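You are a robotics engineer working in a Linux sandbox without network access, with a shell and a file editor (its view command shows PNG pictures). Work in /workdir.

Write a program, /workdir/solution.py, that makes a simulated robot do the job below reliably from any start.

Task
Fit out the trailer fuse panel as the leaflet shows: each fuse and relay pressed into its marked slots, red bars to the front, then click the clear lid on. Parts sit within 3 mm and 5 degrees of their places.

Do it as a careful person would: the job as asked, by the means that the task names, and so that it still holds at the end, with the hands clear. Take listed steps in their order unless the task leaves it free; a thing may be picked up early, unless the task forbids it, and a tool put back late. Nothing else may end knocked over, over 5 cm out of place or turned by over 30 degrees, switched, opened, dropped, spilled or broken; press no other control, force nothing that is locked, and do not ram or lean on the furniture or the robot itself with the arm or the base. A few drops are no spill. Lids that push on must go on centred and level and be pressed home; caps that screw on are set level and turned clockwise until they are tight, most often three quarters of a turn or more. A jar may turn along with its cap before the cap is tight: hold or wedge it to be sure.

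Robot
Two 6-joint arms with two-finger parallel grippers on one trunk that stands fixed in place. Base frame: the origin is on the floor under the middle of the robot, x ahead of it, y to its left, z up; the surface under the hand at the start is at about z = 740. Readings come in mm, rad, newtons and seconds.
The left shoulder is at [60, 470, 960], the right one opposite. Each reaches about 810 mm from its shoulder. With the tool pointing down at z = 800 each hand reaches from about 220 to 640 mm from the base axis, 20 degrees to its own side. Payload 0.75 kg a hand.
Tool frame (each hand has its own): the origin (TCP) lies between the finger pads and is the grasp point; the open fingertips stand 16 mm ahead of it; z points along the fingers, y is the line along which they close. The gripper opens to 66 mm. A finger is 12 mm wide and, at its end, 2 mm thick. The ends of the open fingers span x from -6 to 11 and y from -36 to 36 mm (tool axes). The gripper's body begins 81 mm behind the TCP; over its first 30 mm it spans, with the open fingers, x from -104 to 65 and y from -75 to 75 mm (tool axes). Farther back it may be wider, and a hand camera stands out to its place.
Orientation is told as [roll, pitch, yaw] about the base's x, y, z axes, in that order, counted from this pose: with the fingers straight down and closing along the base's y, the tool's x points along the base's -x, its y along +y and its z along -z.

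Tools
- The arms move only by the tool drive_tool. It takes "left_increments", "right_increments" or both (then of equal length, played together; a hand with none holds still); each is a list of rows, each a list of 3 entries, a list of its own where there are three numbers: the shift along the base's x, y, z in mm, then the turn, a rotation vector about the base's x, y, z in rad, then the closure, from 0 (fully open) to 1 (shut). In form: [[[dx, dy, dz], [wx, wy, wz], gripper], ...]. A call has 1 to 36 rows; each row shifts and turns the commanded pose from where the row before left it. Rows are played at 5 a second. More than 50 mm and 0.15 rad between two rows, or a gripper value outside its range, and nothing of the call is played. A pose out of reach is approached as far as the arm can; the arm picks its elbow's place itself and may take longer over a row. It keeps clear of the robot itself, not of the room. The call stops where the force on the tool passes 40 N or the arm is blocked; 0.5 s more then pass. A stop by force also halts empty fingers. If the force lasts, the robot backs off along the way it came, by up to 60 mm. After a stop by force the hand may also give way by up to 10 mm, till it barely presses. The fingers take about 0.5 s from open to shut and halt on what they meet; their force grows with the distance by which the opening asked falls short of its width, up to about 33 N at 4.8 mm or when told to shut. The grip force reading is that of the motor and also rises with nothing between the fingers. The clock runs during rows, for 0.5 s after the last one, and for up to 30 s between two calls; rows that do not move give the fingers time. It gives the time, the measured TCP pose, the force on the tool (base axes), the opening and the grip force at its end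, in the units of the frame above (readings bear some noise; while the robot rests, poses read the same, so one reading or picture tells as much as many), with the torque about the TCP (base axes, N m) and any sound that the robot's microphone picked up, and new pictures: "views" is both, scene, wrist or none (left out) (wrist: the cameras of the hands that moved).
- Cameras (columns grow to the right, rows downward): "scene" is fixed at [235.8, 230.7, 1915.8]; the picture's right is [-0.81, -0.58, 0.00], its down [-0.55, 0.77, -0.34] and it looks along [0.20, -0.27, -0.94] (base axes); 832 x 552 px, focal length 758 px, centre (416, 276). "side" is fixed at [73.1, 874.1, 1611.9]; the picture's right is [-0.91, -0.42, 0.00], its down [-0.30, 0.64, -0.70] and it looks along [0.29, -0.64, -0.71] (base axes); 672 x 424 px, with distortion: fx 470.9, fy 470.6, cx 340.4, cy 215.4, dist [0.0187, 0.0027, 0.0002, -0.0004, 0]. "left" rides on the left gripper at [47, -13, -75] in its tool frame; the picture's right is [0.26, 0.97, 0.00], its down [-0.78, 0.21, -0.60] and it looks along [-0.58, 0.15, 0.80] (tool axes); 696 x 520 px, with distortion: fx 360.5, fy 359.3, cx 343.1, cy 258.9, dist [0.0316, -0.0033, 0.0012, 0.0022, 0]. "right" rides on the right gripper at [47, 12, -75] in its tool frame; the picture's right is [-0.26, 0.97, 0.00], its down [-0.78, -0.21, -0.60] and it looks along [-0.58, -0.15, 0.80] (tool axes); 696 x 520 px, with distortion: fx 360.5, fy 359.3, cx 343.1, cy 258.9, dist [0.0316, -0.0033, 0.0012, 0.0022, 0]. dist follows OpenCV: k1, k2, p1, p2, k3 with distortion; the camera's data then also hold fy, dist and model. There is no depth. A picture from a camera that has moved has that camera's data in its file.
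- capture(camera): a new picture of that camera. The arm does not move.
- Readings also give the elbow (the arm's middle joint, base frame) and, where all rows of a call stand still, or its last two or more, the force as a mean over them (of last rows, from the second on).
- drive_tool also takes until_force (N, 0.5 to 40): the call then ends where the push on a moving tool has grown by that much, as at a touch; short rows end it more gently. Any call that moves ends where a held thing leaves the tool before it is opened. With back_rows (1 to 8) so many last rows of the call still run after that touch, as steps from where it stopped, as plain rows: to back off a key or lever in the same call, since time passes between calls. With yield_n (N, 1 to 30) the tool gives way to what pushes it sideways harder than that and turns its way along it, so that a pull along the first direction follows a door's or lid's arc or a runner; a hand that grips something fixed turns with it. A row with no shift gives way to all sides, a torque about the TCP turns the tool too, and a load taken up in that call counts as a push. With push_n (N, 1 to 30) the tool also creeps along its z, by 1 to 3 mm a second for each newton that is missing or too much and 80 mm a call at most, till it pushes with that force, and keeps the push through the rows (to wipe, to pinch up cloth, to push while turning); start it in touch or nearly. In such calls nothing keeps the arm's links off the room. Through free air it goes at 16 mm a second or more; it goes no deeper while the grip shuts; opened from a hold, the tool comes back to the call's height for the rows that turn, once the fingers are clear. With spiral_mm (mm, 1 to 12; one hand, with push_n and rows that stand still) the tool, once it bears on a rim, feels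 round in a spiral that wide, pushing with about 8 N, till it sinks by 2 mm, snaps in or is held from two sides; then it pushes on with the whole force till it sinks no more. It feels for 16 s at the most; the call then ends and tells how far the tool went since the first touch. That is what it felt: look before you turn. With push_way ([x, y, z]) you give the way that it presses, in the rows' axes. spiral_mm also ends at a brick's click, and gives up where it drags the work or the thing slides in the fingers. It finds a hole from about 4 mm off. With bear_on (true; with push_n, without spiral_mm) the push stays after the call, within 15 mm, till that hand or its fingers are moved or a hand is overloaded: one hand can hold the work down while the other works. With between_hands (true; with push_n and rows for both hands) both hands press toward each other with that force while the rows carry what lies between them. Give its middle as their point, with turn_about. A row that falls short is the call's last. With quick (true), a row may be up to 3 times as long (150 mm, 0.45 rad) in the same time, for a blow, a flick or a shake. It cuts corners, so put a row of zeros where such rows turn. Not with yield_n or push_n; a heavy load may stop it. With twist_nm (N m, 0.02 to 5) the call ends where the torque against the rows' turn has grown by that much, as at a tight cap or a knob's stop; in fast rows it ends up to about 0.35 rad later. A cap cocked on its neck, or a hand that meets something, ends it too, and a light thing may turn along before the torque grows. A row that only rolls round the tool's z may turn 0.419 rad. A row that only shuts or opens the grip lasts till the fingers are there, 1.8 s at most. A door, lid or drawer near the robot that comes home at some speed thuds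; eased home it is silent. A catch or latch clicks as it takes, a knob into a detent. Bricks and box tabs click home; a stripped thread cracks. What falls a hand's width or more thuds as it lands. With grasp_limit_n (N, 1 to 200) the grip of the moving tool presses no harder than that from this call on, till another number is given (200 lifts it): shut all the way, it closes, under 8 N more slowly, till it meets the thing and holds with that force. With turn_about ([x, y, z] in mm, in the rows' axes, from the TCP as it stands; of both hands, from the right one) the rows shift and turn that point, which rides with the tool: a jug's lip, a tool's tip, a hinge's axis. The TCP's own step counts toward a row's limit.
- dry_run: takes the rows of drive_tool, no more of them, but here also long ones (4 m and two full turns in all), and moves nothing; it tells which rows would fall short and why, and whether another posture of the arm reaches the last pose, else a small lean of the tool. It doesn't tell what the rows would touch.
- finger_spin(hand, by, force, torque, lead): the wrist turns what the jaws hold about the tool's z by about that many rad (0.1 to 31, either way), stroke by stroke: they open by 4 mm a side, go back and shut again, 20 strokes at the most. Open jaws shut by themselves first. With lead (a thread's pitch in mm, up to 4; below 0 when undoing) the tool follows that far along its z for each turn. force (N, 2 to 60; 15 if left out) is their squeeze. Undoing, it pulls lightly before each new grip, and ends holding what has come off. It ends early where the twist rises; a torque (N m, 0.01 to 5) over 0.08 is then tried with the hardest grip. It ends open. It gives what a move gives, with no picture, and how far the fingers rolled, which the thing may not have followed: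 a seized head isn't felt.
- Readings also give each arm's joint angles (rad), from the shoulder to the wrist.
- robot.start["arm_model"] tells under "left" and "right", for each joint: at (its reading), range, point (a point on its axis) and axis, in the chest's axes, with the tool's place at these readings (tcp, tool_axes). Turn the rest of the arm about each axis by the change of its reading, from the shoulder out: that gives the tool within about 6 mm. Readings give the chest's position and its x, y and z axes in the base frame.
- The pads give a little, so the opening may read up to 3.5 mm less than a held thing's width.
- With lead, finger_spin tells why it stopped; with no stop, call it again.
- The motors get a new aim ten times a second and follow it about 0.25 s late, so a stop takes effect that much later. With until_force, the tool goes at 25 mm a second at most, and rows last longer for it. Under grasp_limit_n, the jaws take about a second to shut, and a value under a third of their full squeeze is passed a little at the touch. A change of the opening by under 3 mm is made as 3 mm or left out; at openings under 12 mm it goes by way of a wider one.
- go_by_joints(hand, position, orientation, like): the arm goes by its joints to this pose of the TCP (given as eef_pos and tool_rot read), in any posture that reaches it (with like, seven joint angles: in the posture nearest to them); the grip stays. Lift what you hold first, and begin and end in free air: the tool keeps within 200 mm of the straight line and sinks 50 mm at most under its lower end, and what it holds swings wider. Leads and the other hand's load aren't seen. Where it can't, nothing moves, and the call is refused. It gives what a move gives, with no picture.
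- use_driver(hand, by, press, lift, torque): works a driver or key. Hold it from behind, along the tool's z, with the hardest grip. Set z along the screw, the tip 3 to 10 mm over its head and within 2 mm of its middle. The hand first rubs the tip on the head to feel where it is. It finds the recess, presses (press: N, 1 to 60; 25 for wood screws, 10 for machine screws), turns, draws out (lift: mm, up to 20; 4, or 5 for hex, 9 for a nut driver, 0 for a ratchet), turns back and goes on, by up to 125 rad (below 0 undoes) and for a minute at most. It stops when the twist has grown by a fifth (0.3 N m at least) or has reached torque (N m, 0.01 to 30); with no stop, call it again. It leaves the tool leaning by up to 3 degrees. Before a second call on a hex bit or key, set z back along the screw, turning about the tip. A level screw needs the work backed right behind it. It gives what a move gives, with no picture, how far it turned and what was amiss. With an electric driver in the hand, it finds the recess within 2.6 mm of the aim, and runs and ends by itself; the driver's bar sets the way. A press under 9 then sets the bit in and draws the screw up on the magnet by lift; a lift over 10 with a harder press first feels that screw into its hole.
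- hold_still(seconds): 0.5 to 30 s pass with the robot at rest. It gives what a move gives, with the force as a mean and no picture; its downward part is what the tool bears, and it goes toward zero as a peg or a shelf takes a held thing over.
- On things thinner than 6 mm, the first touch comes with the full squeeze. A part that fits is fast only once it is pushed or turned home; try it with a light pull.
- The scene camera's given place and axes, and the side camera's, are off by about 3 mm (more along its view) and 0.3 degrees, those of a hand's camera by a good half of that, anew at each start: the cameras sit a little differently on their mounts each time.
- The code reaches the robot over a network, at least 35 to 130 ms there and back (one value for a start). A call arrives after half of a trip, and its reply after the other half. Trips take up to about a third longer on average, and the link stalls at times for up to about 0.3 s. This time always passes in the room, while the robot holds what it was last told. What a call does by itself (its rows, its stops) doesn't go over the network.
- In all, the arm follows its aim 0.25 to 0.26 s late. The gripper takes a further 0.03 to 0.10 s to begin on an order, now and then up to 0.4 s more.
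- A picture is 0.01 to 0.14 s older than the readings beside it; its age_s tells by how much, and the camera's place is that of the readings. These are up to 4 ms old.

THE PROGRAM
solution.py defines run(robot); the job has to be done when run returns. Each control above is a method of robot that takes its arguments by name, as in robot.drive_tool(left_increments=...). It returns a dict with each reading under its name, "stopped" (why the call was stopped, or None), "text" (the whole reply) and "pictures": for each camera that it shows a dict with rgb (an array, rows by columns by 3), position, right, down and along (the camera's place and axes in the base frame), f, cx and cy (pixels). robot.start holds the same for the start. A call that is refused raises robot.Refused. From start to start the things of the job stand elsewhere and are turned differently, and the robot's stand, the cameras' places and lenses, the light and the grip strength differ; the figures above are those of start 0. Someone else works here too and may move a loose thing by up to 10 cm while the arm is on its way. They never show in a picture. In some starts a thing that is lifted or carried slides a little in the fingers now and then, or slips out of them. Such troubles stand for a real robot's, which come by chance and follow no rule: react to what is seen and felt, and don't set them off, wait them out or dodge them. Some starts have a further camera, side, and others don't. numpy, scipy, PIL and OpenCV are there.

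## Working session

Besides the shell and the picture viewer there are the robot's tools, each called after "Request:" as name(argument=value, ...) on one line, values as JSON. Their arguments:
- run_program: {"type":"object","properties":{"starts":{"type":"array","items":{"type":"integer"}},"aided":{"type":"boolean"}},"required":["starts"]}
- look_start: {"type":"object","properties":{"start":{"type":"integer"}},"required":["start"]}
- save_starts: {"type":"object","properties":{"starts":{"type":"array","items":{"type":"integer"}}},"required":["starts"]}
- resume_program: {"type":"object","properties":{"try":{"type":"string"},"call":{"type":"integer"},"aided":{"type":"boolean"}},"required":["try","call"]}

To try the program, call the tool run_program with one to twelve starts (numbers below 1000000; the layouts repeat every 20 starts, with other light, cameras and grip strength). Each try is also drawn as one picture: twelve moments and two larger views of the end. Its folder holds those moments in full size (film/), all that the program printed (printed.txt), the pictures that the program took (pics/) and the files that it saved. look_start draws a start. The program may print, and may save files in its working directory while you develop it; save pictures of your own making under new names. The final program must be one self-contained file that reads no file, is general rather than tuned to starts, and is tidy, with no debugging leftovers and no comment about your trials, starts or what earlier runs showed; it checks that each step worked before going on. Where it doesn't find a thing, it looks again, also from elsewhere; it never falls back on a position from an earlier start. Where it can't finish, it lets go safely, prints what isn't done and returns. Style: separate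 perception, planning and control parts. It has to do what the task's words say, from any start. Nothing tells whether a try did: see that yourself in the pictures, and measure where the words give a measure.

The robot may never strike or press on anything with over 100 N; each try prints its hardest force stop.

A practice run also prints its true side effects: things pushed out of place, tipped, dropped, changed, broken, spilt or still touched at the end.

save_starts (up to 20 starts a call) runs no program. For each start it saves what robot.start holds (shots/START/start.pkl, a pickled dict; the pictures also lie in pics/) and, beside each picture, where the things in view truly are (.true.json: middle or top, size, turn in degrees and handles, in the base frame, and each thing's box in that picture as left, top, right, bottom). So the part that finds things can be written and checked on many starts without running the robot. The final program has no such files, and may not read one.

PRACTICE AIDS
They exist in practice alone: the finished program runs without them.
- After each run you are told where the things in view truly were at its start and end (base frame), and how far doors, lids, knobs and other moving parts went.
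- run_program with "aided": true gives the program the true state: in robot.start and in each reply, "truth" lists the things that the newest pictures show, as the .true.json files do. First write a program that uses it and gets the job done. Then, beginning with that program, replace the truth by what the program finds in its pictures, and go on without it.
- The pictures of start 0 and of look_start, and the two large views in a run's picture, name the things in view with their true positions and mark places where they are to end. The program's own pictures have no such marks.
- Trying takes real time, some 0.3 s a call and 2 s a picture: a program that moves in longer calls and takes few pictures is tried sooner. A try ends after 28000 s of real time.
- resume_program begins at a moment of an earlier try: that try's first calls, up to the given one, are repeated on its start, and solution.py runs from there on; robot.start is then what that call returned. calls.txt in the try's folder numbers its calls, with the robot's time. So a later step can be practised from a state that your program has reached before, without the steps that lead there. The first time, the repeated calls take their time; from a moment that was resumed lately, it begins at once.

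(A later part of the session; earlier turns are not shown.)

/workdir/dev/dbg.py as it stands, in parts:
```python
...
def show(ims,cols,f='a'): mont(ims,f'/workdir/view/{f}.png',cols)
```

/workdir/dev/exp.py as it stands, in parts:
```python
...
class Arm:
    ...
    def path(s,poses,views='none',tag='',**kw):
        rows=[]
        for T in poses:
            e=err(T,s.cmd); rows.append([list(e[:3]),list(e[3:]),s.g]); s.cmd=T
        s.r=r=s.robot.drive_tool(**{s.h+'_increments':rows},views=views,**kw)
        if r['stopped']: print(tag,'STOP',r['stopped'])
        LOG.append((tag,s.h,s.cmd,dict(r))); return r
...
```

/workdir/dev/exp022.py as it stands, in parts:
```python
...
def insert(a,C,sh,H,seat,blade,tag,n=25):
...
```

```bash
cd /workdir; cat src/a_geometry.py src/d_calibration.py; cat dev/hooks.py dev/build.py dev/dbg.py dev/judge.py
```

```text
"""Fits the relays, the fuses and the lid to the trailer fuse panel.

Lengths are in mm and angles in rad. A pose is a 4 x 4 matrix, in the base frame unless its name says otherwise.
"""
import itertools
from contextlib import suppress
from dataclasses import dataclass, field
from functools import cache, cached_property

import cv2
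import numpy as np
from scipy.optimize import linear_sum_assignment
from scipy.spatial import ConvexHull
from scipy.spatial.transform import Rotation

# ======================================================================================================================
# Geometry
# ======================================================================================================================
X, Y, Z = np.eye(3)
DEG = np.pi / 180


def frame(rotation=None, position=(0, 0, 0)):
    pose = np.eye(4)
    if rotation is not None:
        pose[:3, :3] = rotation
    pose[:3, 3] = position
    return pose


def shift(x=0.0, y=0.0, z=0.0):
    return frame(position=(x, y, z))


def turn(axis, angle):
    return frame(Rotation.from_rotvec(np.multiply(axis, angle)).as_matrix())


def invert(pose):
    return frame(pose[:3, :3].T, -pose[:3, :3].T @ pose[:3, 3])


def place(pose, points):
    return np.asarray(points, float) @ pose[:3, :3].T + pose[:3, 3]


def from_vector(vector):
    return frame(Rotation.from_rotvec(vector[3:]).as_matrix(), vector[:3])


def to_vector(pose):
    return np.r_[pose[:3, 3], Rotation.from_matrix(pose[:3, :3]).as_rotvec()]


def difference(goal, start):
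    """Shift and turn, in base axes, that lead from start to goal."""
    return np.r_[goal[:3, 3] - start[:3, 3], Rotation.from_matrix(goal[:3, :3] @ start[:3, :3].T).as_rotvec()]


def advance(pose, step):
    return frame(Rotation.from_rotvec(step[3:]).as_matrix() @ pose[:3, :3], pose[:3, 3] + step[:3])


def raised(pose, height):
    return shift(z=height) @ pose


def yawed(pose, degrees):
    return [pose @ turn(Z, angle * DEG) for angle in degrees]


def tilt_of(pose):
    return np.arccos(np.clip(pose[2, 2], -1, 1))


def length(vector):
    return float(np.linalg.norm(vector))


def unit(vectors):
    return vectors / np.maximum(np.linalg.norm(vectors, axis=-1, keepdims=True), 1e-9)


def box_corners(width, depth, bottom, top, bevel=0.0, at=(0, 0)):
    half = np.array([width, depth, top - bottom]) / 2
    signs = np.array(list(itertools.product((-1, 1), repeat=3)))
    insets = bevel * (1 - np.eye(3)) if bevel else np.zeros((1, 3))
    return np.vstack([signs * (half - inset) for inset in insets]) + [at[0], at[1], (bottom + top) / 2]


class Solid:
    """A convex body. Marks are coloured rectangles (x, y, width, depth, colour) on its top."""

    def __init__(self, corners, colour=(0, 0, 0), marks=(), outlined=True, clear=False):
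        self.corners = np.asarray(corners, float)
        self.colour = np.array(colour, float)
        self.outlined, self.clear = outlined, clear
        top = self.corners[:, 2].max()
        loop = np.array([(-1, -1), (1, -1), (1, 1), (-1, 1)]) / 2
        self.marks = [(np.c_[loop * (w, d) + (x, y), np.full(4, top)], np.array(c, float)) for x, y, w, d, c in marks]
        planes = ConvexHull(self.corners).equations
        self.planes = planes[np.unique(planes.round(3) + 0.0, axis=0, return_index=True)[1]]
        self.on_plane = np.abs(self.corners @ self.planes[:, :3].T + self.planes[:, 3]).T < 1e-3

    def edges(self):
        """Ends, and normals of the two faces, of each edge."""
        for i, j in itertools.combinations(range(len(self.planes)), 2):
            ends = self.corners[self.on_plane[i] & self.on_plane[j]]
            if len(ends) == 2:
                yield ends[0], ends[1], self.planes[i, :3], self.planes[j, :3]

    @cached_property
    def outline(self):
        """Points along the edges."""
        return np.vstack([np.linspace(start, end, 2 + int(length(end - start) / 6)) for start, end, *_ in self.edges()])

    def distance(self, points):
        """Distance of points from the body, negative inside; an underestimate off its edges."""
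        return (points @ self.planes[:, :3].T + self.planes[:, 3]).max(axis=-1)

    def hides(self, points, eye):
        """Whether the body lies between each point and the eye."""
        height = points @ self.planes[:, :3].T + self.planes[:, 3] + 0.05
        slope = (eye - points) @ self.planes[:, :3].T
        crossing = -height / np.where(np.abs(slope) < 1e-9, 1e-9, slope)
        enter = np.where(slope < 0, crossing, 0).max(axis=1)
        leave = np.where(slope >= 0, crossing, 1).min(axis=1)
        return (np.maximum(enter, 0) < leave) & (not self.clear)


class Shape:
    """Solids in one frame, with points along their edges for matching to pictures."""

    def __init__(self, solids, spacing=2.0):
        self.solids = solids
        rows = []

        def sample(start, end, faces, middle, colour, contrast=(0, 0, 0), always=False):
            span = length(end - start) - 1.6
            count = int(round(span / spacing + 0.3))
            along = unit(end - start)
            for k in range(count):
                point = start + along * (0.8 + (k + 0.5) * span / count)
                inward = middle - point - along * (along @ (middle - point))
                rows.append((point, along, faces, point + 1.6 * unit(inward), colour, contrast, always))

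        for solid in solids:
            if solid.outlined:
                for start, end, *faces in solid.edges():
                    foot = min(face[2] for face in faces) < -0.99
                    sample(start, end, faces, solid.corners.mean(axis=0), solid.colour, always=solid.clear and foot)
            for index, (loop, colour) in enumerate(solid.marks):
                around = [c for other, c in solid.marks[:index] if (other[0] <= loop[0]).all() and (other[2] >= loop[2]).all()]
                contrast = unit(colour - (around[-1] if around else solid.colour))
                for k in range(4):
                    sample(loop[k - 1], loop[k], (Z, Z), loop.mean(axis=0), colour, contrast)
        self.points, self.along, self.faces, self.inner, self.colours, self.contrast, self.always = map(np.array, zip(*rows))
        self.middle = self.points.mean(axis=0)

    def visible(self, eye):
        """The points that show well: on an outline, round a top face, or round the foot of a clear body."""
        facing = np.einsum("nij,nj->ni", self.faces, unit(eye - self.points)) > 0
        seen = (facing[:, 0] != facing[:, 1]) | (facing & (self.faces[..., 2] > 0.99)).any(axis=1) | self.always
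        for solid in self.solids:
            seen &= ~solid.hides(self.points, eye)
        return seen


# ======================================================================================================================
# Perception: where the hands and the panel truly are
# ======================================================================================================================
class Calibration:
    """A Kalman filter for the panel's place and, per hand, the errors of its joint readings and of its camera's mount."""

    PANEL_ERRORS = [5, 5, 1.5, 0.03]
    HAND_ERRORS = [0.015, 0.007, 0.007, 0.05, 0.02, 0.035] + [1.2, 1.2, 2.0, 0.004, 0.004, 0.004]
    UNEXPLAINED = np.diag(np.square([0.2, 0.2, 0.2, 0.0015, 0.0015, 0.0015]))
    BLOCKS = {"left": slice(4, 16), "right": slice(16, 28)}

    def __init__(self, start):
        self.first_panel = None
        self.given_mounts = {side: invert(read_pose(start, side)) @ View(start["pictures"][side]).pose for side in SIDES}
        self.state = np.zeros(28)
        self.covariance = np.diag(np.square(self.PANEL_ERRORS + 2 * self.HAND_ERRORS))

    @property
    def pose(self):
        """The panel's."""
        return shift(*self.state[:3]) @ self.first_panel @ turn(Z, self.state[3])

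    def mount(self, side):
        return self.given_mounts[side] @ from_vector(self.state[self.BLOCKS[side]][6:])

    def tool(self, side, joints):
        return forward(SHOULDERS[side], joints + self.state[self.BLOCKS[side]][:6])[0]

    def joints_for(self, side, pose):
        """The joint readings at which the tool truly has this pose."""
        return inverse(SHOULDERS[side], pose) - self.state[self.BLOCKS[side]][:6]

    def panel_from_camera(self, side, joints):
        """The panel's pose in a camera's frame, and how that changes with the state."""
        state, poses = self.state, []
        for step in np.vstack([np.zeros(28), 1e-5 * np.eye(28)]):
            self.state = state + step
            poses.append(invert(self.tool(side, joints) @ self.mount(side)) @ self.pose)
        self.state = state
        return poses[0], np.array([to_vector(invert(poses[0]) @ pose) for pose in poses[1:]]).T / 1e-5

    def observe(self, side, joints, view, others=()):
        """Matches the panel in a hand's view, and learns from it if the match is good."""
        panel = self.pose
        _, slope = self.panel_from_camera(side, joints)
        spread = slope @ self.covariance @ slope.T + self.UNEXPLAINED
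        doubt = np.sqrt(np.diag(spread)[:2].sum())
        start = panel
        if doubt > 2.5:
            yaws = np.arange(-6, 7, 3) * DEG
            _, start = search(view, [(PANEL, np.eye(4))], [panel @ turn(Z, yaw) for yaw in yaws], 8 + 2.5 * doubt, 0.7)
        reach = int(np.clip(4 + 3 * doubt * view.scale_at(panel[:3, 3]), 5, 14))
        match = align(view, PANEL, panel, spread, reach, others, start)
        if match.count < 25 or match.share < 0.6:
            return None
        seen, before = invert(view.pose) @ match.pose, self.state
        for _ in range(3):
            expected, slope = self.panel_from_camera(side, joints)
            spread = slope @ self.covariance @ slope.T + self.UNEXPLAINED
            gain = self.covariance @ slope.T @ np.linalg.inv(spread)
            self.state = before + gain @ (to_vector(invert(expected) @ seen) + slope @ (self.state - before))
        remaining = np.linalg.inv(np.linalg.inv(spread) + match.information)
        self.covariance = self.covariance - gain @ (spread - remaining) @ gain.T
        view.pose = self.pose @ invert(seen)
        return match



import pickle, builtins, time, traceback
np.set_printoptions(suppress=True,linewidth=200,precision=1)
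D6=np.array([1,1,1,1/DEG,1/DEG,1/DEG])
SNAP=False; LOG=[]; OUT=[]; CALL=[0]
def print(*a,**k):
    line=' '.join(map(str,a))
    if not SNAP: return builtins.print(line,**k)
    with open('trace.txt','a') as f: f.write('%3d %s\n'%(CALL[0],line))
    if not line.startswith(' '): builtins.print(line)
def draw(v,items,s=2.,crop=None,gam=.7,text='',pad=25):
    im=((v.rgb[:,:,::-1]/255.)**gam*255); im[v.free==0]*=np.array([1,.8,.8]); im=im.astype(np.uint8); pts=[]
    for shape,pose in items:
        e=edge_evidence(v,shape,pose,2,())
        if e is None: continue
        _,pos,w,px=e; good=((np.abs(pos)<.9)&(w>.12)).any(1); pts.append((px,good))
    if crop=='auto' and pts:
        P=np.vstack([p for p,_ in pts]); c=(P.min(0)+P.max(0))/2; r=max(np.ptp(P,axis=0))/2+pad; o=c-r; s=s/(2*r); size=(int(round(2*r*s)),)*2
    else:
        if crop=='auto': s=s/im.shape[1]
        o=np.zeros(2); size=(int(im.shape[1]*s),int(im.shape[0]*s))
    im=cv2.warpAffine(im,np.array([[s,0,-o[0]*s],[0,s,-o[1]*s]]),size,flags=cv2.INTER_CUBIC)
    for px,good in pts:
        for p,g in zip(px,good): cv2.circle(im,tuple(np.round((p-o)*s*16).astype(int).tolist()),int(16*max(.7,min(1.6,s*.5))),(0,255,0) if g else (255,0,255),-1,cv2.LINE_AA,4)
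    cv2.putText(im,text,(4,16),0,.55,(0,0,0),3); cv2.putText(im,text,(4,16),0,.55,(0,255,255),1)
    return im
def snap(v,items,name,guess=None):
    if not SNAP: return
    cv2.imwrite('v%03d_%s.jpg'%(CALL[0],name),draw(v,items,480,'auto',pad=50),[cv2.IMWRITE_JPEG_QUALITY,92])
    LOG.append(('view',CALL[0],name,v.pose.copy(),[o for _,o in v.riders],[p.copy() for _,p in items],guess))
class Rec:
    def __init__(s,robot): s.r=robot; s.start=robot.start; s.Refused=robot.Refused
    def __getattr__(s,name):
        def call(**kw):
            r=getattr(s.r,name)(**kw); CALL[0]+=1; LOG.append((name,CALL[0],kw,{k:v for k,v in r.items() if k!='pictures'}))
            extra=[l[:150] for l in r['text'].split('\n') if any(w in l.lower() for w in ('sound','click','thud','heard','slip','short','stopp'))]
            if r.get('stopped') or extra: print('   !!',name,r.get('stopped'),extra)
            return r
        return call
if 'run' in globals():
    _run=run
    def run(robot):
        t0=time.process_time()
        try: _run(Rec(robot))
        finally:
            pickle.dump(LOG,open('log.pkl','wb')); print('   cpu %.0f s'%(time.process_time()-t0))
DEBUG=False

class _P(pickle.Pickler):
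    def persistent_id(s,o):
        if isinstance(o,Rec): return 'robot'
        if isinstance(o,type) and globals().get(o.__name__) is o: return o.__name__
        for n in ('RELAY','FUSE','LID','BLOCK','PANEL'):
            if o is globals()[n]: return n
    def reducer_override(s,o):
        if isinstance(o,View):
            return View,(dict(rgb=o.rgb.astype(np.uint8),f=o.focal[0],fy=o.focal[1],cx=o.centre[0],cy=o.centre[1],dist=o.lens),o.pose),dict(free=o.free,riders=o.riders)
        return NotImplemented
def dump(obj,name):
    import gzip
    try:
        for a in getattr(obj,'arms',{}).values(): a.reply={k:v for k,v in a.reply.items() if k!='pictures'}
        with gzip.open(name,'wb',1) as f: _P(f).dump(obj)
    except Exception as e: print('   dump failed',repr(e))
def restore(path,robot=None):
    import gzip
    class U(pickle.Unpickler):
        def persistent_load(s,n): return robot if n=='robot' else globals()[n]
    return U(gzip.open(path)).load()
def yaw_of(pose): return np.arctan2(pose[1,0],pose[0,0])
if 'Job' in globals():
    _persist=Job.persist
    def _pers(s,step,*a):
        def wrapped(*a):
            try: return step(*a)
            except Trouble:
                if SNAP: dump(s,'state%03d.pkl'%CALL[0])
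                raise
        return _persist(s,wrapped,*a)
    Job.persist=_pers
"""build.py -> dev/core.py ; build.py dev -> also solution.py with hooks ; build.py final -> tidy solution.py"""
import glob,sys
src=''.join(open(f).read() for f in sorted(glob.glob('/workdir/src/*.py'))).rstrip()+'\n'
hooks=open('/workdir/dev/hooks.py').read()
open('/workdir/dev/core.py','w').write(src+hooks)
if 'dev' in sys.argv: open('/workdir/solution.py','w').write(src+hooks+'\nSNAP=True\n'+''.join(open(f).read() for f in sys.argv[2:]))
if 'final' in sys.argv: open('/workdir/solution.py','w').write(''.join(l for l in src.splitlines(True) if not l.rstrip().endswith('# dbg')))
import sys; sys.path.insert(0,'/workdir/dev')
import json, pickle, glob, os, time
import cv2, numpy as np
import core
from core import *
from m import mont
def load(base):
    d=json.load(open(base+'.json')); d['rgb']=cv2.imread(base+'.png')[:,:,::-1].copy(); return d
def show(ims,cols,f='a'): mont(ims,f'/workdir/view/{f}.png',cols)
"""judge.py RUN: one line a start, from the last truth of an aided run's log"""
import sys,glob,pickle,re,numpy as np
for d in sorted(glob.glob('/workdir/runs/%s_*'%sys.argv[1]),key=lambda d:int(d.split('start')[-1])):
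    L=open(d+'/trace.txt').read().split('\n')
    print(d.split('/')[-1],[l[:90] for l in L if 'Trying' in l or 'Stopped' in l or 'Not fitted' in l], 'moves',sum('==' in l for l in L),'pecks',sum('peck' in l for l in L),
      'min hold %.2f'%min([float(l.split()[2]) for l in L if ' hold ' in l] or [0]),'min locate %.2f'%min([float(l.split()[2]) for l in L if ' locate ' in l] or [0]),
      'scores',[round(float(l.split()[-1]),2) for l in L if 'score' in l or 'merit' in l],'no panel',sum('panel None' in l for l in L))
```

```bash
cd /workdir; cat src/c_vision.py
```

```text
# ======================================================================================================================
# Perception: matching shapes to pictures
# ======================================================================================================================
class View:
    """A picture, its camera's pose, and the pixels that the hand does not cover."""

    def __init__(self, picture, pose=None):
        self.rgb = np.asarray(picture["rgb"]).astype(np.float32)
        self.focal = np.array([picture["f"], picture.get("fy", picture["f"])], float)
        self.centre = np.array([picture["cx"], picture["cy"]], float)
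        self.lens = np.array(picture.get("dist", np.zeros(5)), float)
        if pose is None:
            axes = np.array([picture["right"], picture["down"], picture["along"]], float).T
            pose = frame(Rotation.from_matrix(axes).as_matrix(), picture["position"])
        self.pose = pose
        self.size = np.array(self.rgb.shape[1::-1])
        self.free = np.ones(self.rgb.shape[:2], np.uint8)
        self.riders = []
        smooth = cv2.GaussianBlur(self.rgb, (0, 0), 0.6)
        self.slopes = [cv2.Scharr(smooth, cv2.CV_32F, 1 - k, k, scale=1 / 32) for k in (0, 1)]
        self.grain = 2 + 4 * np.median(np.abs(self.slopes[0][::4, ::4]))

    @cached_property
    def edge_maps(self):
        """For each of twelve directions, how clearly an edge that runs that way passes near each pixel."""
        xx, xy, yy = ((self.slopes[i] * self.slopes[j]).sum(axis=2) for i, j in ((0, 0), (0, 1), (1, 1)))
        maps = []
        for angle in np.arange(12) * np.pi / 12:
            power = (xx * np.sin(angle) ** 2 - xy * np.sin(2 * angle) + yy * np.cos(angle) ** 2).clip(0)
            clarity = (power / (xx + yy + 1e-6)) ** 8 * power / (power + self.grain ** 2)
            maps.append(cv2.GaussianBlur(cv2.dilate(clarity.astype(np.float32), np.ones((3, 3))), (0, 0), 1))
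        maps = np.array(maps)
        maps -= maps.mean(axis=0)
        maps[:, (0, -1)], maps[:, :, (0, -1)] = 0, 0
        return maps

    def look_up(self, maps, index, pixels):
        pixels = np.round(pixels).clip(0, self.size - 1).astype(int)
        return maps[index, pixels[..., 1], pixels[..., 0]]

    def project(self, points):
        local = place(invert(self.pose), points)
        x, y = (local[..., k] / np.maximum(local[..., 2], 1.0) for k in (0, 1))
        k1, k2, p1, p2 = self.lens[:4]
        r2 = np.minimum(x * x + y * y, 4.0)
        gain = 1 + r2 * (k1 + r2 * k2)
        return np.stack([x * gain + 2 * p1 * x * y + p2 * (r2 + 2 * x * x),
                         y * gain + 2 * p2 * x * y + p1 * (r2 + 2 * y * y)], axis=-1) * self.focal + self.centre

    def on_level(self, pixel, height):
        """Where a pixel's ray meets a level plane."""
        matrix = np.array([[self.focal[0], 0, self.centre[0]], [0, self.focal[1], self.centre[1]], [0, 0, 1]])
        ray = self.pose[:3, :3] @ np.r_[cv2.undistortPoints(np.array([[pixel]], float), matrix, self.lens)[0, 0], 1]
        return self.pose[:3, 3] + ray * (height - self.pose[2, 3]) / min(ray[2], -0.05)

    def scale_at(self, point):
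        """Pixels per mm."""
        return self.focal[0] / max(place(invert(self.pose), point)[2], 30.0)

    def cover(self, solid, pose):
        """Takes note of a body that rides with the camera and hides what is behind it."""
        self.riders.append((solid, invert(self.pose) @ pose))
        outline = cv2.convexHull(self.project(place(pose, solid.corners)).clip(-9000, 9000).astype(np.int32))
        cv2.fillConvexPoly(self.free, outline, 0)

    def shows(self, points, others=()):
        """Whether points are in the picture and hidden neither by the hand nor by the other (shape, pose) pairs."""
        pixels = self.project(points)
        shown = ((pixels > 3) & (pixels < self.size - 4)).all(axis=-1) & (place(invert(self.pose), points)[:, 2] > 20)
        bodies = [(solid, self.pose @ offset) for solid, offset in self.riders]
        for solid, pose in bodies + [(solid, pose) for shape, pose in others for solid in shape.solids]:
            back = invert(pose)
            shown[shown] = ~solid.hides(place(back, points[shown]), place(back, self.pose[:3, 3]))
        return shown


def direction_index(steps):
    """Which of a view's edge maps holds the edges that run along these steps."""
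    return np.round(np.arctan2(steps[..., 1], steps[..., 0]) * 12 / np.pi).astype(int) % 12


def sample(image, pixels):
    grid = pixels.reshape(len(pixels), -1, 2).astype(np.float32)
    return cv2.remap(image, grid, None, cv2.INTER_LINEAR, borderMode=cv2.BORDER_REPLICATE).reshape(*pixels.shape[:-1], -1)


def sketch(view, things, origin, size, zoom):
    """Paints (shape, pose) pairs, the first undermost, as the camera would see them. Gives RGB and coverage."""
    canvas = np.zeros((2 * size[1], 2 * size[0], 4), np.uint8)

    def paint(points, colour):
        pixels = ((view.project(points) - origin + 0.5) * 2 * zoom - 0.5).clip(-9000, 9000)
        cv2.fillConvexPoly(canvas, cv2.convexHull((pixels * 16).astype(np.int32)), (*map(float, colour), 255), shift=4)

    for shape, pose in things:
        eye = place(invert(pose), view.pose[:3, 3])
        for solid in shape.solids:
            for plane, member in zip(solid.planes, solid.on_plane):
                if plane[:3] @ eye + plane[3] > 0:
                    paint(place(pose, solid.corners[member]), solid.colour * (0.72 + 0.28 * max(pose[2, :3] @ plane[:3], 0)))
            for loop, colour in solid.marks:
                if eye[2] > loop[0, 2]:
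                    paint(place(pose, loop), colour)
    small = cv2.resize(canvas.astype(np.float32), tuple(size), interpolation=cv2.INTER_AREA)
    return small[..., :3], (small[..., 3] > 254).astype(np.float32)


def colour_features(rgb):
    red, green, blue = np.moveaxis(np.sqrt(rgb + 8) * 16, -1, 0)
    return np.dstack([red - green, (red + green) / 2 - blue, (red + green + blue) / 8]).astype(np.float32)


def correlate(image, free, template, mask):
    """Normalised correlation over the pixels that both masks allow, lessened where these are few."""
    def slide(a, b):
        return cv2.matchTemplate(a, b, cv2.TM_CCORR)

    image = (image - image.mean(axis=(0, 1))) * free[..., None]
    template = (template - template[mask > 0].mean(axis=0)) * mask[..., None]
    count = np.maximum(slide(free, mask), 1)
    image_sum = np.dstack([slide(np.ascontiguousarray(image[..., k]), mask) for k in range(3)])
    template_sum = np.dstack([slide(free, np.ascontiguousarray(template[..., k])) for k in range(3)])
    product = slide(image, template) - (image_sum * template_sum).sum(axis=2) / count
    image_spread = slide((image ** 2).sum(axis=2), mask) - (image_sum ** 2).sum(axis=2) / count
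    template_spread = slide(free, (template ** 2).sum(axis=2)) - (template_sum ** 2).sum(axis=2) / count
    floor = 20 * mask.sum()
    score = product / np.sqrt(np.maximum(image_spread, floor) * np.maximum(template_spread, floor))
    return score * np.minimum(count / (0.3 * mask.sum()), 1)


def search(view, things, poses, radius, detail):
    """Slides each pose over its level, up to radius, and gives the best (score, pose).

    things are (shape, offset from the pose); detail is the number of pixels per mm to match with.
    """
    start = poses[0][:3, 3]
    scale = view.scale_at(start)
    zoom = 1 / max(1, round(scale / detail))
    corners = np.vstack([place(offset, solid.corners) for shape, offset in things for solid in shape.solids])
    reach = int(np.ceil(radius * scale * zoom)) + 1
    cell = round(1 / zoom)
    crop = view.size // cell
    image, free = (cv2.resize(a[:crop[1] * cell, :crop[0] * cell], tuple(crop), interpolation=cv2.INTER_AREA)
                   for a in (view.rgb, view.free.astype(np.float32)))
    pad = ((2 * reach,) * 2,) * 2
    image = np.pad(colour_features(image), (*pad, (0, 0)), mode="edge")
    free = np.pad((free > 0.99).astype(np.float32), pad)
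    best = (0.0, poses[0])
    for pose in poses:
        pixels = view.project(place(pose, corners)) * zoom
        low = np.floor(pixels.min(axis=0)).clip(-reach, crop + reach).astype(int)
        high = np.ceil(pixels.max(axis=0)).clip(-reach, crop + reach).astype(int)
        if (high - low).min() < 5:
            continue
        template, mask = sketch(view, [(shape, pose @ offset) for shape, offset in things], low * cell, high - low, zoom)
        if mask.sum() < 20:
            continue
        window = np.s_[low[1] + reach:high[1] + 3 * reach, low[0] + reach:high[0] + 3 * reach]
        scores = correlate(image[window], free[window], colour_features(template), mask)
        _, score, _, peak = cv2.minMaxLoc(scores)
        if score > best[0]:
            pivot = view.on_level((low + high) / 2 * cell, pose[2, 3])
            moved = view.on_level(((low + high) / 2 + peak - reach) * cell, pose[2, 3])
            best = (score, shift(*(moved - pivot)) @ pose)
    return best


@dataclass
class Match:
    pose: np.ndarray
    information: np.ndarray  # what the picture alone tells of the pose, as an inverse covariance
    share: float  # of the edge points in view that lie on an edge of the picture
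    count: int
    merit: float  # how well it agrees with both the picture and the guess


def edge_evidence(view, shape, pose, reach, others):
    """Per edge point in view: how it moves across its edge with the pose, and offsets and strengths of edges near it."""
    points = place(pose, shape.points)
    seen = shape.visible(place(invert(pose), view.pose[:3, 3]))
    seen[seen] = view.shows(points[seen], others)
    if seen.sum() < 6:
        return None
    local, contrast = shape.points[seen], shape.contrast[seen]
    pixels = view.project(points[seen])
    along = unit(view.project(place(pose, local + 0.3 * shape.along[seen])) - pixels)
    across = along[:, ::-1] * (1, -1)
    steps = np.array([0.05] * 3 + [0.001] * 3)
    motion = np.stack([((view.project(place(pose @ from_vector(step), local)) - pixels) * across).sum(axis=1)
                       for step in np.diag(steps)], axis=1) / steps

    offsets = np.arange(-reach - 0.5, reach + 0.51, 0.5)
    grid = (pixels[:, None, None] + offsets[None, :, None, None] * across[:, None, None]
            + np.array([-1.5, 0, 1.5])[None, None, :, None] * along[:, None, None])
    slope_x, slope_y = (sample(slope, grid).mean(axis=2) for slope in view.slopes)
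    step = slope_x * across[:, None, :1] + slope_y * across[:, None, 1:]
    magnitude = np.linalg.norm(step, axis=2) + 1e-6
    straightness = magnitude ** 2 / ((slope_x ** 2 + slope_y ** 2).sum(axis=2) + 1e-6)
    expected = np.einsum("nsc,nc->ns", step, contrast).clip(0)
    strength = np.where(contrast.any(axis=1)[:, None], expected, magnitude)
    before, middle, after = strength[:, :-2], strength[:, 1:-1], strength[:, 2:]
    purity = (straightness * (strength / magnitude) ** 2)[:, 1:-1]
    weight = ((middle >= before) & (middle > after)) * purity * middle ** 2 / (middle ** 2 + view.grain ** 2)
    position = offsets[1:-1] + 0.25 * (before - after) / np.minimum(before - 2 * middle + after, -1e-6)
    strongest = np.argsort(-weight, axis=1)[:, :2 + int(reach // 3)]
    weight = np.take_along_axis(weight, strongest, axis=1)
    return motion, np.take_along_axis(position, strongest, axis=1).clip(-99, 99), weight, pixels


def align(view, shape, guess, spread, reach=8, others=(), start=None):
    """Fits a pose to the picture's edges; spread is the guess's covariance, in the shape's own axes."""
    prior = np.linalg.inv(spread if np.ndim(spread) == 2 else np.diag(np.square(spread)))
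    pose = guess if start is None else start
    random = np.random.default_rng(0)
    for reach, starts in ((reach, 80), (min(reach, 4), 30), (2, 1)):
        evidence = edge_evidence(view, shape, pose, reach, others)
        if evidence is None:
            return Match(guess, np.zeros((6, 6)), 0.0, 0, -np.inf)
        motion, position, weight, _ = evidence
        departure = to_vector(invert(guess) @ pose)
        scatter = np.linalg.inv(prior + motion.T @ motion / len(motion) / (0.35 * reach) ** 2)
        steps = random.standard_normal((starts, 6)) @ np.linalg.cholesky(scatter).T
        steps[0] = 0
        trust = 4 / np.sqrt(len(motion))
        for width in np.geomspace(max(0.3 * reach, 0.7), 0.6, 10):
            gaps = position - (steps @ motion.T)[..., None]
            fits = weight * np.exp(-0.5 * (gaps / width) ** 2)
            gap = np.take_along_axis(gaps, fits.argmax(axis=2)[..., None], axis=2)[..., 0]
            fit = fits.max(axis=2)
            pull = fit * trust / width ** 2
            information = (pull[:, None, :] * motion.T) @ motion + prior
            gradient = (pull * gap) @ motion - (departure + steps) @ prior
            steps = steps + np.linalg.solve(information, gradient[..., None])[..., 0]
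        total = departure + steps
        merits = fit.sum(axis=1) * trust - 0.5 * ((total @ prior) * total).sum(axis=1)
        best = merits.argmax()
        pose = pose @ from_vector(steps[best])
    good = (np.abs(gap[best]) < 0.9) & (fit[best] > 0.12)
    return Match(pose, information[best] - prior, float(good.mean()), int(good.sum()), merits[best])


def scan(view, shape, guess, steps, others=()):
    """Scores poses by the edges under the shape's. They are the guess shifted and turned by steps, in its own axes."""
    seen = shape.visible(place(invert(guess), view.pose[:3, 3]))
    seen[seen] = view.shows(place(guess, shape.points[seen]), others)
    chosen = np.flatnonzero(seen)[::1 + seen.sum() // 120]
    rotations = guess[:3, :3] @ Rotation.from_rotvec(steps[:, 3:]).as_matrix()
    pixels, ahead = (view.project(points[chosen] @ rotations.transpose(0, 2, 1) + place(guess, steps[:, None, :3]))
                     for points in (shape.points, shape.points + shape.along))
    return view.look_up(view.edge_maps, direction_index(ahead - pixels), pixels).sum(axis=1) / max(len(chosen), 1)


def find(view, shape, guess, spread, others=(), axes=np.eye(3)):
    """The best match round a guess whose errors along and about the given axes have this spread.

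    A picture tells little of how far off a thin thing is, so that is taken mostly from the guess.
    """
    axes = np.kron(np.eye(2), axes)
    covariance = axes.T @ np.diag(np.square(spread)) @ axes
    ray = np.r_[unit(place(invert(guess), view.pose[:3, 3]) - shape.middle), 0, 0, 0]
    wider = covariance + np.outer(ray, ray) * (22 / np.ptp(shape.points, axis=0).min()) ** 2
    steps = np.random.default_rng(0).uniform(-2.4, 2.4, (6000, 6)) * spread @ axes
    scores = scan(view, shape, guess, steps, others)
    metric = np.repeat([1, np.linalg.norm(shape.points, axis=1).mean()], 3) * view.scale_at(guess[:3, 3])
    matches = [align(view, shape, guess, wider, 8, others)]
    for _ in range(4):
        step = steps[scores.argmax()]
        scores[np.linalg.norm((steps - step) * metric, axis=1) < 12] = -1
        matches.append(align(view, shape, guess, wider, 6, others, guess @ from_vector(step)))
    match = max(matches, key=lambda match: match.merit)
    match.pose = guess @ from_vector(covariance @ np.linalg.solve(wider, to_vector(invert(guess) @ match.pose)))
    return match


def likeness(rgb, colour):
    """How nearly pixels have a colour, in more or less light: from 0 to 1."""
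    wanted = np.log(np.float32(colour) + 10)
    error = np.log(rgb + 10) - wanted
    light = error.mean(axis=-1)
    hue = np.square(error - light[..., None]).sum(axis=-1)
    return np.exp(-hue / (0.17 + 0.8 * wanted.std()) ** 2 - ((light + 0.15) / 0.7) ** 2)


def scattered(poses, pivot, shifts, turns, random):
    """The poses, each shifted, and turned about a point given in its own frame, at random."""
    moved = poses.copy()
    moved[:, :3, :3] = Rotation.from_rotvec(random.normal(size=(len(poses), 3)) * turns).as_matrix() @ poses[:, :3, :3]
    moved[:, :3, 3] += (poses - moved)[:, :3, :3] @ pivot + random.normal(size=(len(poses), 3)) * shifts
    return moved


class Appraiser:
    """Scores poses of any attitude, all near one place, by the edges and colours that a view has under a shape."""

    SIGHT_LINES = unit(np.random.default_rng(0).normal(size=(300, 3)))

    def __init__(self, view, shape, near):
        self.view, self.shape, self.scale = view, shape, view.scale_at(near)
        self.chosen = np.s_[::1 + len(shape.points) // 260]
        eyes = shape.middle + length(view.pose[:3, 3] - near) * self.SIGHT_LINES
        self.visible = np.array([shape.visible(eye)[self.chosen] for eye in eyes])
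        palette, self.colour_index = np.unique(shape.colours[self.chosen], axis=0, return_inverse=True)
        self.colour_maps = np.array([likeness(view.rgb, colour) for colour in palette]) * view.free

    def scores(self, poses, blur):
        """blur is how far, in mm, an edge may lie from where a pose has it."""
        width = blur * self.scale
        maps = np.array([cv2.GaussianBlur(edges, (0, 0), width) for edges in self.view.edge_maps * self.view.free])
        maps *= np.hypot(1, width / 1.4)
        return np.concatenate([self.score_batch(poses[first:first + 4000], maps) for first in range(0, len(poses), 4000)])

    def score_batch(self, poses, edge_maps):
        view, shape = self.view, self.shape
        eyes = np.einsum("nij,ni->nj", poses[:, :3, :3], view.pose[:3, 3] - poses[:, :3, 3]) - shape.middle
        seen = self.visible[(eyes @ self.SIGHT_LINES.T).argmax(axis=1)]
        pose_index, point_index = np.nonzero(seen)
        pixels, ahead, inner = (view.project((points[self.chosen] @ poses[:, :3, :3].transpose(0, 2, 1) + poses[:, None, :3, 3])[seen])
                                for points in (shape.points, shape.points + shape.along, shape.inner))
        edge = view.look_up(edge_maps, direction_index(ahead - pixels), pixels)
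        colour = view.look_up(self.colour_maps, self.colour_index[point_index], inner)
        return np.bincount(pose_index, edge * (0.4 + colour) + 0.25 * colour, len(poses)) / np.maximum(seen.sum(axis=1), 1)


def narrow_down(views, shape, poses, coarseness, random):
    """Keeps the poses that agree best with all views, and scatters them less and less. Gives the best (score, pose)."""
    appraisers = [Appraiser(view, shape, poses[:, :3, 3].mean(axis=0)) for view in views]
    corners = np.vstack([solid.corners for solid in shape.solids])
    radius = np.linalg.norm(shape.points - shape.middle, axis=1).mean()
    for blur, kept in zip(coarseness * np.array([3, 2.4, 1.8, 1.3, 1, 0.7, 0.5]), (300, 200, 120, 80, 40, 20, 10)):
        in_table = TABLE_HEIGHT - 2 - blur - (poses[:, 2, :3] @ corners.T + poses[:, 2, 3:]).min(axis=1)
        scores = np.mean([appraiser.scores(poses, blur) for appraiser in appraisers], axis=0) - 0.05 * in_table.clip(0)
        best = poses[np.argsort(-scores)[:kept]]
        offspring = scattered(np.repeat(best, 4000 // kept, axis=0), shape.middle, 0.8 * blur, 1.3 * blur / radius, random)
        poses = np.vstack([*yawed(best, range(0, 360, 90)), offspring])
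    return scores.max(), best[0]
```

```bash
cd /workdir; ls runs/033_start49 | head -100 | tr '\n' ' '; grep -n "" runs/033_start49/trace.txt | sed -n '/50 A fuse/,$p' | cut -c1-170 | head -150
```

```text
calls.txt film film.png log.pkl pics printed.txt solution.py state142.pkl state144.pkl state146.pkl state148.pkl state166.pkl state169.pkl state172.pkl state175.pkl state178.pkl state181.pkl state184.pkl state187.pkl trace.txt v005_panel.jpg v007_panel.jpg v009_panel.jpg v011_panel.jpg v014_panel.jpg v016_panel.jpg v018_panel.jpg v020_panel.jpg v027_locate.jpg v029_locate.jpg v032_hold.jpg v035_hold.jpg v035_panel.jpg v037_hold.jpg v037_panel.jpg v039_hold.jpg v039_panel.jpg v041_hold.jpg v041_panel.jpg v051_locate.jpg v051_panel.jpg v058_locate.jpg v061_locate.jpg v064_hold.jpg v067_hold.jpg v067_panel.jpg v069_hold.jpg v069_panel.jpg v071_hold.jpg v071_panel.jpg v074_hold.jpg v074_panel.jpg v084_locate.jpg v084_panel.jpg v091_locate.jpg v095_locate.jpg v098_hold.jpg v101_hold.jpg v101_panel.jpg v103_hold.jpg v103_panel.jpg v106_hold.jpg v106_panel.jpg v116_locate.jpg v116_panel.jpg v123_locate.jpg v126_locate.jpg v129_hold.jpg v132_hold.jpg v132_panel.jpg v134_hold.jpg v134_panel.jpg v136_hold.jpg v136_panel.jpg v144_hold.jpg v146_hold.jpg v148_hold.jpg 113:118   == the 50 A fuse left [  0.1   0.   21.5   0.  -20.    0. ]
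114:123    locate 0.8 152 [-1.  -1.1 -0.1 -0.8 -0.   0.3]
115:124    reach [ 1.3 -2.3  2.1 -0.8  0.1 -0.1] [-0.7  0.9  0.4]
116:126    locate 0.81 155 [-0.1 -0.1 -0.2  0.   0.2 -0. ]
117:126    reach [-1.2 -0.4 -0.8  0.1 -0.   0.1] [ 0.3 -0.5  1.7]
118:127    shut 7.0 [ 0.6 -0.1  1.1]
119:129    hold 0.58 92 [ 0.7  0.6  0.4  0.2 -1.  -0.1]
120:129    place True [ 57. -21.   0.   0.   0.   0.]
121:132    panel (1.0, 108, array([ 0.8,  0.9,  0.2, -0. , -0. , -0. ]))
122:132    hold 0.59 88 [ 0.9  0.   0.1 -0.3 -1.   0.2]
123:132    hover [ 2.9 -3.7  0.7  0.1 -1.9 -0.1]
124:134    panel (0.99, 103, array([ 0.1,  0.1, -0.1, -0. ,  0. , -0. ]))
125:134    hold 0.59 93 [ 0.6  0.7 -1.6 -0.3  0.2 -0.3]
126:134    hover [-0.5 -0.8  2.  -1.6 -0.1  0.5]
127:135    peck [-1.4 -0.7  2.7 -0.3  0.1 -0.3] [ 0.7 -0.1  4.4]
128:136    panel (0.99, 108, array([ 0.2,  0. , -0.1, -0. , -0. , -0. ]))
129:136    hold 0.58 88 [ 0.7  0.8 -1.6 -0.1  0.2 -0.2]
130:137    push 1 0 [ -2.1   0.4 -10.4   0.1   0.4  -0.5] [ 3.1 -2.8  9.5]
131:138    push 3 0 [ -2.3   0.5 -10.4   0.1   0.5  -0.4] [-0.8  2.1  7.9]
132:139    push 6 0 [ -2.3   0.5 -10.4   0.1   0.5  -0.4] [-1.5  2.9 11.4]
133:140    push 10 0 [ -2.1   0.5 -10.5   0.2   0.3  -0.5] [-1.7  2.8 15.2]
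134:141    push 14 0 [ -2.1   0.4 -10.6   0.2   0.4  -0.4] [ 1.9 -0.5 18.5]
135:142    eased [ -1.8   0.2 -10.4  -0.1   0.3  -0.3] [-1.   1.6  6.1]
136:142 Trying again, since the 50 A fuse doesn't go in.
137:144    hold 0.59 87 [-0.1  0.4  0.4  0.   0.4 -0.4]
138:144 Trying again, since the 50 A fuse can't be put anywhere as it is held.
139:146    hold 0.59 89 [ 0.8  0.6  0.1  0.1 -0.3 -0.3]
140:146 Trying again, since the 50 A fuse can't be put anywhere as it is held.
141:148    hold 0.6 91 [ 0.7  0.6  0.1  0.1 -0.2 -0.3]
142:148 Trying again, since the 50 A fuse can't be put anywhere as it is held.
143:152    lower [  1.7  -2.  -14.   -0.9  -1.6   0. ] [-0.3  0.3  1.3]
144:153    lower [  1.9  -2.3 -11.   -1.   -1.6   0.2] [-0.2  0.   1.2]
145:154    lower [ 1.7 -2.1 -9.7 -0.9 -1.6  0.2] [-0.1 -0.2  1.6]
146:155    lower [ 1.7 -1.8 -6.9 -0.9 -1.6  0.1] [0.7 0.9 1.8]
147:156    lower [ 1.9 -2.1 -4.6 -0.9 -1.5  0.2] [ 0.6 -0.2  1.4]
148:157    lower [ 1.8 -2.1 -2.3 -1.  -1.5  0.2] [0.3 0.1 3. ]
149:158    lower [ 1.8 -1.6 -2.2 -0.8 -1.6  0. ] [0.3 1.7 6. ]
150:159    lower [ 1.6 -1.3 -2.  -0.8 -1.5 -0. ] [-1.2  3.6 13.3]
151:160    lower [ 1.5 -0.5 -2.3 -0.5 -1.5 -0. ] [-2.1  3.9 15.3]
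152:161    lower [ 1.3  0.5 -2.  -0.3 -1.5 -0.1] [-0.7  5.1 20.8]
153:165    follow the relay block 0.75 0.75 [0. 0. 0. 0. 0. 1.]
154:165    follow the fuse block 0.84 0.84 [0. 0. 0. 0. 0. 0.]
155:166    !! drive_tool None ["left hand out of reach, approached as far as the arm can: row 22 (row 22: the arm would meet the robot's body; short by 26.0 mm and 0.0 ra
156:166 Trying again, since the left arm was stopped: out of reach.
157:168    follow the relay block 0.75 0.75 [0. 0. 0. 0. 0. 1.]
158:168    follow the fuse block 0.84 0.84 [0. 0. 0. 0. 0. 0.]
159:169    !! drive_tool None ["left hand out of reach, approached as far as the arm can: row 19 (row 19: the arm would meet the robot's body; short by 9.0 mm and 0.0 rad
160:169 Trying again, since the left arm was stopped: out of reach.
161:171    follow the relay block 0.75 0.75 [0. 0. 0. 0. 0. 1.]
162:171    follow the fuse block 0.84 0.84 [0. 0. 0. 0. 0. 0.]
163:172    !! drive_tool None ["left hand out of reach, approached as far as the arm can: row 19 (row 19: the arm would meet the robot's body; short by 8.0 mm and 0.0 rad
164:172 Trying again, since the left arm was stopped: out of reach.
165:174    follow the relay block 0.75 0.75 [0. 0. 0. 0. 0. 1.]
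166:174    follow the fuse block 0.84 0.84 [0. 0. 0. 0. 0. 0.]
167:175    !! drive_tool None ["left hand out of reach, approached as far as the arm can: row 19 (row 19: the arm would meet the robot's body; short by 12.0 mm and 0.0 ra
168:175 Trying again, since the left arm was stopped: out of reach.
169:177    follow the relay block 0.75 0.75 [0. 0. 0. 0. 0. 1.]
170:177    follow the fuse block 0.84 0.84 [0. 0. 0. 0. 0. 0.]
171:178    !! drive_tool None ["left hand out of reach, approached as far as the arm can: row 19 (row 19: the arm would meet the robot's body; short by 9.0 mm and 0.0 rad
172:178 Trying again, since the left arm was stopped: out of reach.
173:180    follow the relay block 0.75 0.75 [0. 0. 0. 0. 0. 1.]
174:180    follow the fuse block 0.84 0.84 [0. 0. 0. 0. 0. 0.]
175:181    !! drive_tool None ["left hand out of reach, approached as far as the arm can: row 19 (row 19: the arm would meet the robot's body; short by 8.0 mm and 0.0 rad
176:181 Trying again, since the left arm was stopped: out of reach.
177:183    follow the relay block 0.75 0.75 [0. 0. 0. 0. 0. 1.]
178:183    follow the fuse block 0.84 0.84 [0. 0. 0. 0. 0. 0.]
179:184    !! drive_tool None ["left hand out of reach, approached as far as the arm can: row 19 (row 19: the arm would meet the robot's body; short by 9.0 mm and 0.0 rad
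180:184 Trying again, since the left arm was stopped: out of reach.
181:186    follow the relay block 0.75 0.75 [0. 0. 0. 0. 0. 1.]
182:186    follow the fuse block 0.84 0.84 [0. 0. 0. 0. 0. 0.]
183:187    !! drive_tool None ["left hand out of reach, approached as far as the arm can: row 19 (row 19: the arm would meet the robot's body; short by 8.0 mm and 0.0 rad
184:187 Stopped, since the left arm was stopped: out of reach.
185:188 Not fitted: the 50 A fuse, the 40 A fuse, the 30 A fuse, the 20 A fuse, the lid.
186:188    cpu 55 s
```

```bash
cd /workdir; cat dev/m.py; python3 - <<'E'
import sys; sys.path.insert(0,'dev')
from dbg import *
fs=['v123_locate','v126_locate','v129_hold','v132_hold','v134_hold','v136_hold']
show([cv2.imread(f'runs/033_start49/{f}.jpg') for f in fs],3)
E
ls runs/033_start49/pics | tr '\n' ' '; cat dev/rv.py; cat dev/t67.py
```

```text
import sys, cv2, numpy as np, os
def mont(files,out,cols=2,scale=1.0,crop=None):
    ims=[]
    for f in files:
        im=cv2.imread(f) if isinstance(f,str) else f.copy()
        if crop: im=im[crop[1]:crop[3],crop[0]:crop[2]]
        if scale!=1: im=cv2.resize(im,None,fx=scale,fy=scale,interpolation=cv2.INTER_CUBIC if scale>1 else cv2.INTER_AREA)
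        im=im.copy()
        if isinstance(f,str): cv2.putText(im,os.path.basename(f)[:-4],(5,18),0,.6,(255,0,255),2)
        ims.append(im)
    H=max(i.shape[0] for i in ims); W=max(i.shape[1] for i in ims)
    ims=[cv2.copyMakeBorder(i,0,H-i.shape[0],0,W-i.shape[1],cv2.BORDER_CONSTANT) for i in ims]
    while len(ims)%cols: ims.append(np.zeros_like(ims[0]))
    cv2.imwrite(out,np.vstack([np.hstack(ims[i:i+cols]) for i in range(0,len(ims),cols)]))
if __name__=='__main__':
    d,cols,scale=sys.argv[1],int(sys.argv[2]),float(sys.argv[3])
    crop=[int(v) for v in os.environ['CROP'].split(',')] if 'CROP' in os.environ else None
    mont([f'{d}/{n}.png' for n in sys.argv[4:]],os.environ.get('OUT','/workdir/view/a.png'),cols,scale,crop)
000_left.json 000_left.png 000_right.json 000_right.png 000_scene.json 000_scene.png 000_side.json 000_side.png 004_scene.json 004_scene.png 007_left.json 007_left.png 010_left.json 010_left.png 012_left.json 012_left.png 015_left.json 015_left.png 020_right.json 020_right.png 022_right.json 022_right.png 025_right.json 025_right.png 028_right.json 028_right.png 031_scene.json 031_scene.png 037_right.json 037_right.png 040_right.json 040_right.png 044_right.json 044_right.png 048_right.json 048_right.png 051_right.json 051_right.png 053_right.json 053_right.png 056_right.json 056_right.png 068_right.json 068_right.png 071_scene.json 071_scene.png 077_right.json 077_right.png 081_right.json 081_right.png 084_right.json 084_right.png 088_right.json 088_right.png 090_right.json 090_right.png 093_right.json 093_right.png 096_right.json 096_right.png 108_right.json 108_right.png 110_scene.json 110_scene.png 116_right.json 116_right.png 120_right.json 120_right.png 124_right.json 124_right.png 127_right.json 127_right.png 130_right.json 130_right.png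 133_right.json 133_right.png 144_right.json 144_right.png 147_scene.json 147_scene.png 152_left.json 152_left.png 156_left.json 156_left.png 159_left.json 159_left.png 162_left.json 162_left.png 165_left.json 165_left.png 167_left.json 167_left.png 175_left.json 175_left.png 178_left.json 178_left.png 180_left.json 180_left.png 199_scene.json 199_scene.png 202_scene.json 202_scene.png 205_scene.json 205_scene.png 208_scene.json 208_scene.png 211_scene.json 211_scene.png 214_scene.json 214_scene.png 217_scene.json 217_scene.png 220_scene.json 220_scene.png from dbg import *
import re
def views(run):
    """yields call,name,View,poses,part"""
    L=pickle.load(open(f'{run}/log.pkl','rb'))
    pics=sorted(f[:-4] for f in glob.glob(f'{run}/pics/*.png') if re.search('_(left|right).png',f) and '/000_' not in f)
    calls=[e[1] for e in L if e[0]=='drive_tool' and e[2].get('views')=='wrist']
    pic=dict(zip(calls,pics)); parts={p.name:p for p in make_parts()}; starts=[]
    for l in open(f'{run}/trace.txt'):
        m=re.match(r'\s*(\d+)\s+== (.*?) (left|right)',l)
        if m: starts.append((int(m[1]),parts[m[2]]))
    for e in L:
        if e[0]!='view': continue
        _,c,name,pose,riders,poses=e[:6]
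        def mk(c=c,pose=pose,riders=riders):
            v=View(load(pic[c]),pose)
            for o in riders: v.cover(FINGER,pose@o)
            return v
        yield c,name,mk,poses,([None]+[p for k,p in starts if k<c])[-1]
NAMES={RELAY:'plug-in relay',FUSE:'maxi fuse',LID:'clear panel lid'}
MID={RELAY:7.5,FUSE:4.45,LID:29.6}
PANELS={0:(550,-30),1:(450,-80),2:(400,-80),3:(450,-30),4:(450,20),5:(450,-180),6:(500,-30),7:(400,-30),8:(400,-130),9:(450,20),10:(450,-80),11:(400,-80),12:(450,-30),13:(400,-180),14:(500,-180),15:(450,-30),16:(400,20),17:(500,-80),18:(500,-30),19:(500,-30)}
def true_part(L,c,part,pose):
    r=[e for e in L if e[0]=='drive_tool' and e[1]==c][0][3]
    mid=place(pose,(0,0,MID[part.kind]))
    T=[t for t in r.get('truth') or [] if t['name']==NAMES[part.kind]]
    if not T: return None
    t=min(T,key=lambda t:length(t['centre']-mid))
    return t if length(t['centre']-mid)<15 else None
def panel_error(run,c=None):
    L=pickle.load(open(f'{run}/log.pkl','rb')); s=int(run.split('start')[-1])%20
    P=[e[5][0] for e in L if e[0]=='view' and e[2] in('panel','survey') and (c is None or e[1]<=c)][-1]
    return shift(*PANELS[s],770)@turn(Z,-90*DEG)@invert(P)
from rv import *
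from multiprocessing import Pool
VAR=[(0.8,1.5,.02),(1.5,1.5,.02),(2.5,1.5,.02),(4,1.5,.02),(2.5,1.5,.05),(4,1.5,.1)]
def one(run):
    out=[]; L=pickle.load(open(f'{run}/log.pkl','rb')); G={(e[1],e[2]):e[6] for e in L if e[0]=='view'}
    pan={e[1] for e in L if e[0]=='view' and e[2]=='panel'}; done=set()
    for c,name,mk,poses,part in views(run):
        if name!='hold' or c in done or c not in pan: continue
        done.add(c)
        if part.kind is RELAY: continue
        if sum(1 for o in out if o[2]==part.name and c-o[1]<12)>=3: continue
        v=mk(); g=G[c,name]; E=panel_error(run,c); t=true_part(L,c,part,E@g)
        if t is None: continue
        finger=(v.pose@v.riders[0][1]); across=unit(np.cross(finger[:3,1],Z)); W=np.array([across,np.cross(Z,across),Z]); axes=W@g[:3,:3]
        r=[]
        for sx,sy,sp in VAR:
            m=find(v,part.shape,g,[sx,sy,6,.007,sp,.007],(),axes)
            r.append(np.r_[m.share,W@(place(E@m.pose,(0,0,MID[part.kind]))-t['centre']),(W@(m.pose-g)[:3,3])[1]])
        out.append((run[5:],c,part.name,np.array(r)))
    return out
with Pool(2) as p: R=sum(p.map(one,sorted(glob.glob('runs/031_*'))),[])
pickle.dump(R,open('dev/t67.pkl','wb'))
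np.set_printoptions(precision=2)
for kind in ('fuse','lid'):
    A=np.array([r[3] for r in R if kind in r[2]]); print(kind,len(A))
    for i,v in enumerate(VAR): print(v,'share',np.percentile(A[:,i,0],[0,2,10,50]),'rms',np.sqrt((A[:,i,1:4]**2).mean(0)),'max',np.abs(A[:,i,1:4]).max(0),'dy',np.percentile(A[:,i,4],[0,50,100]))
```

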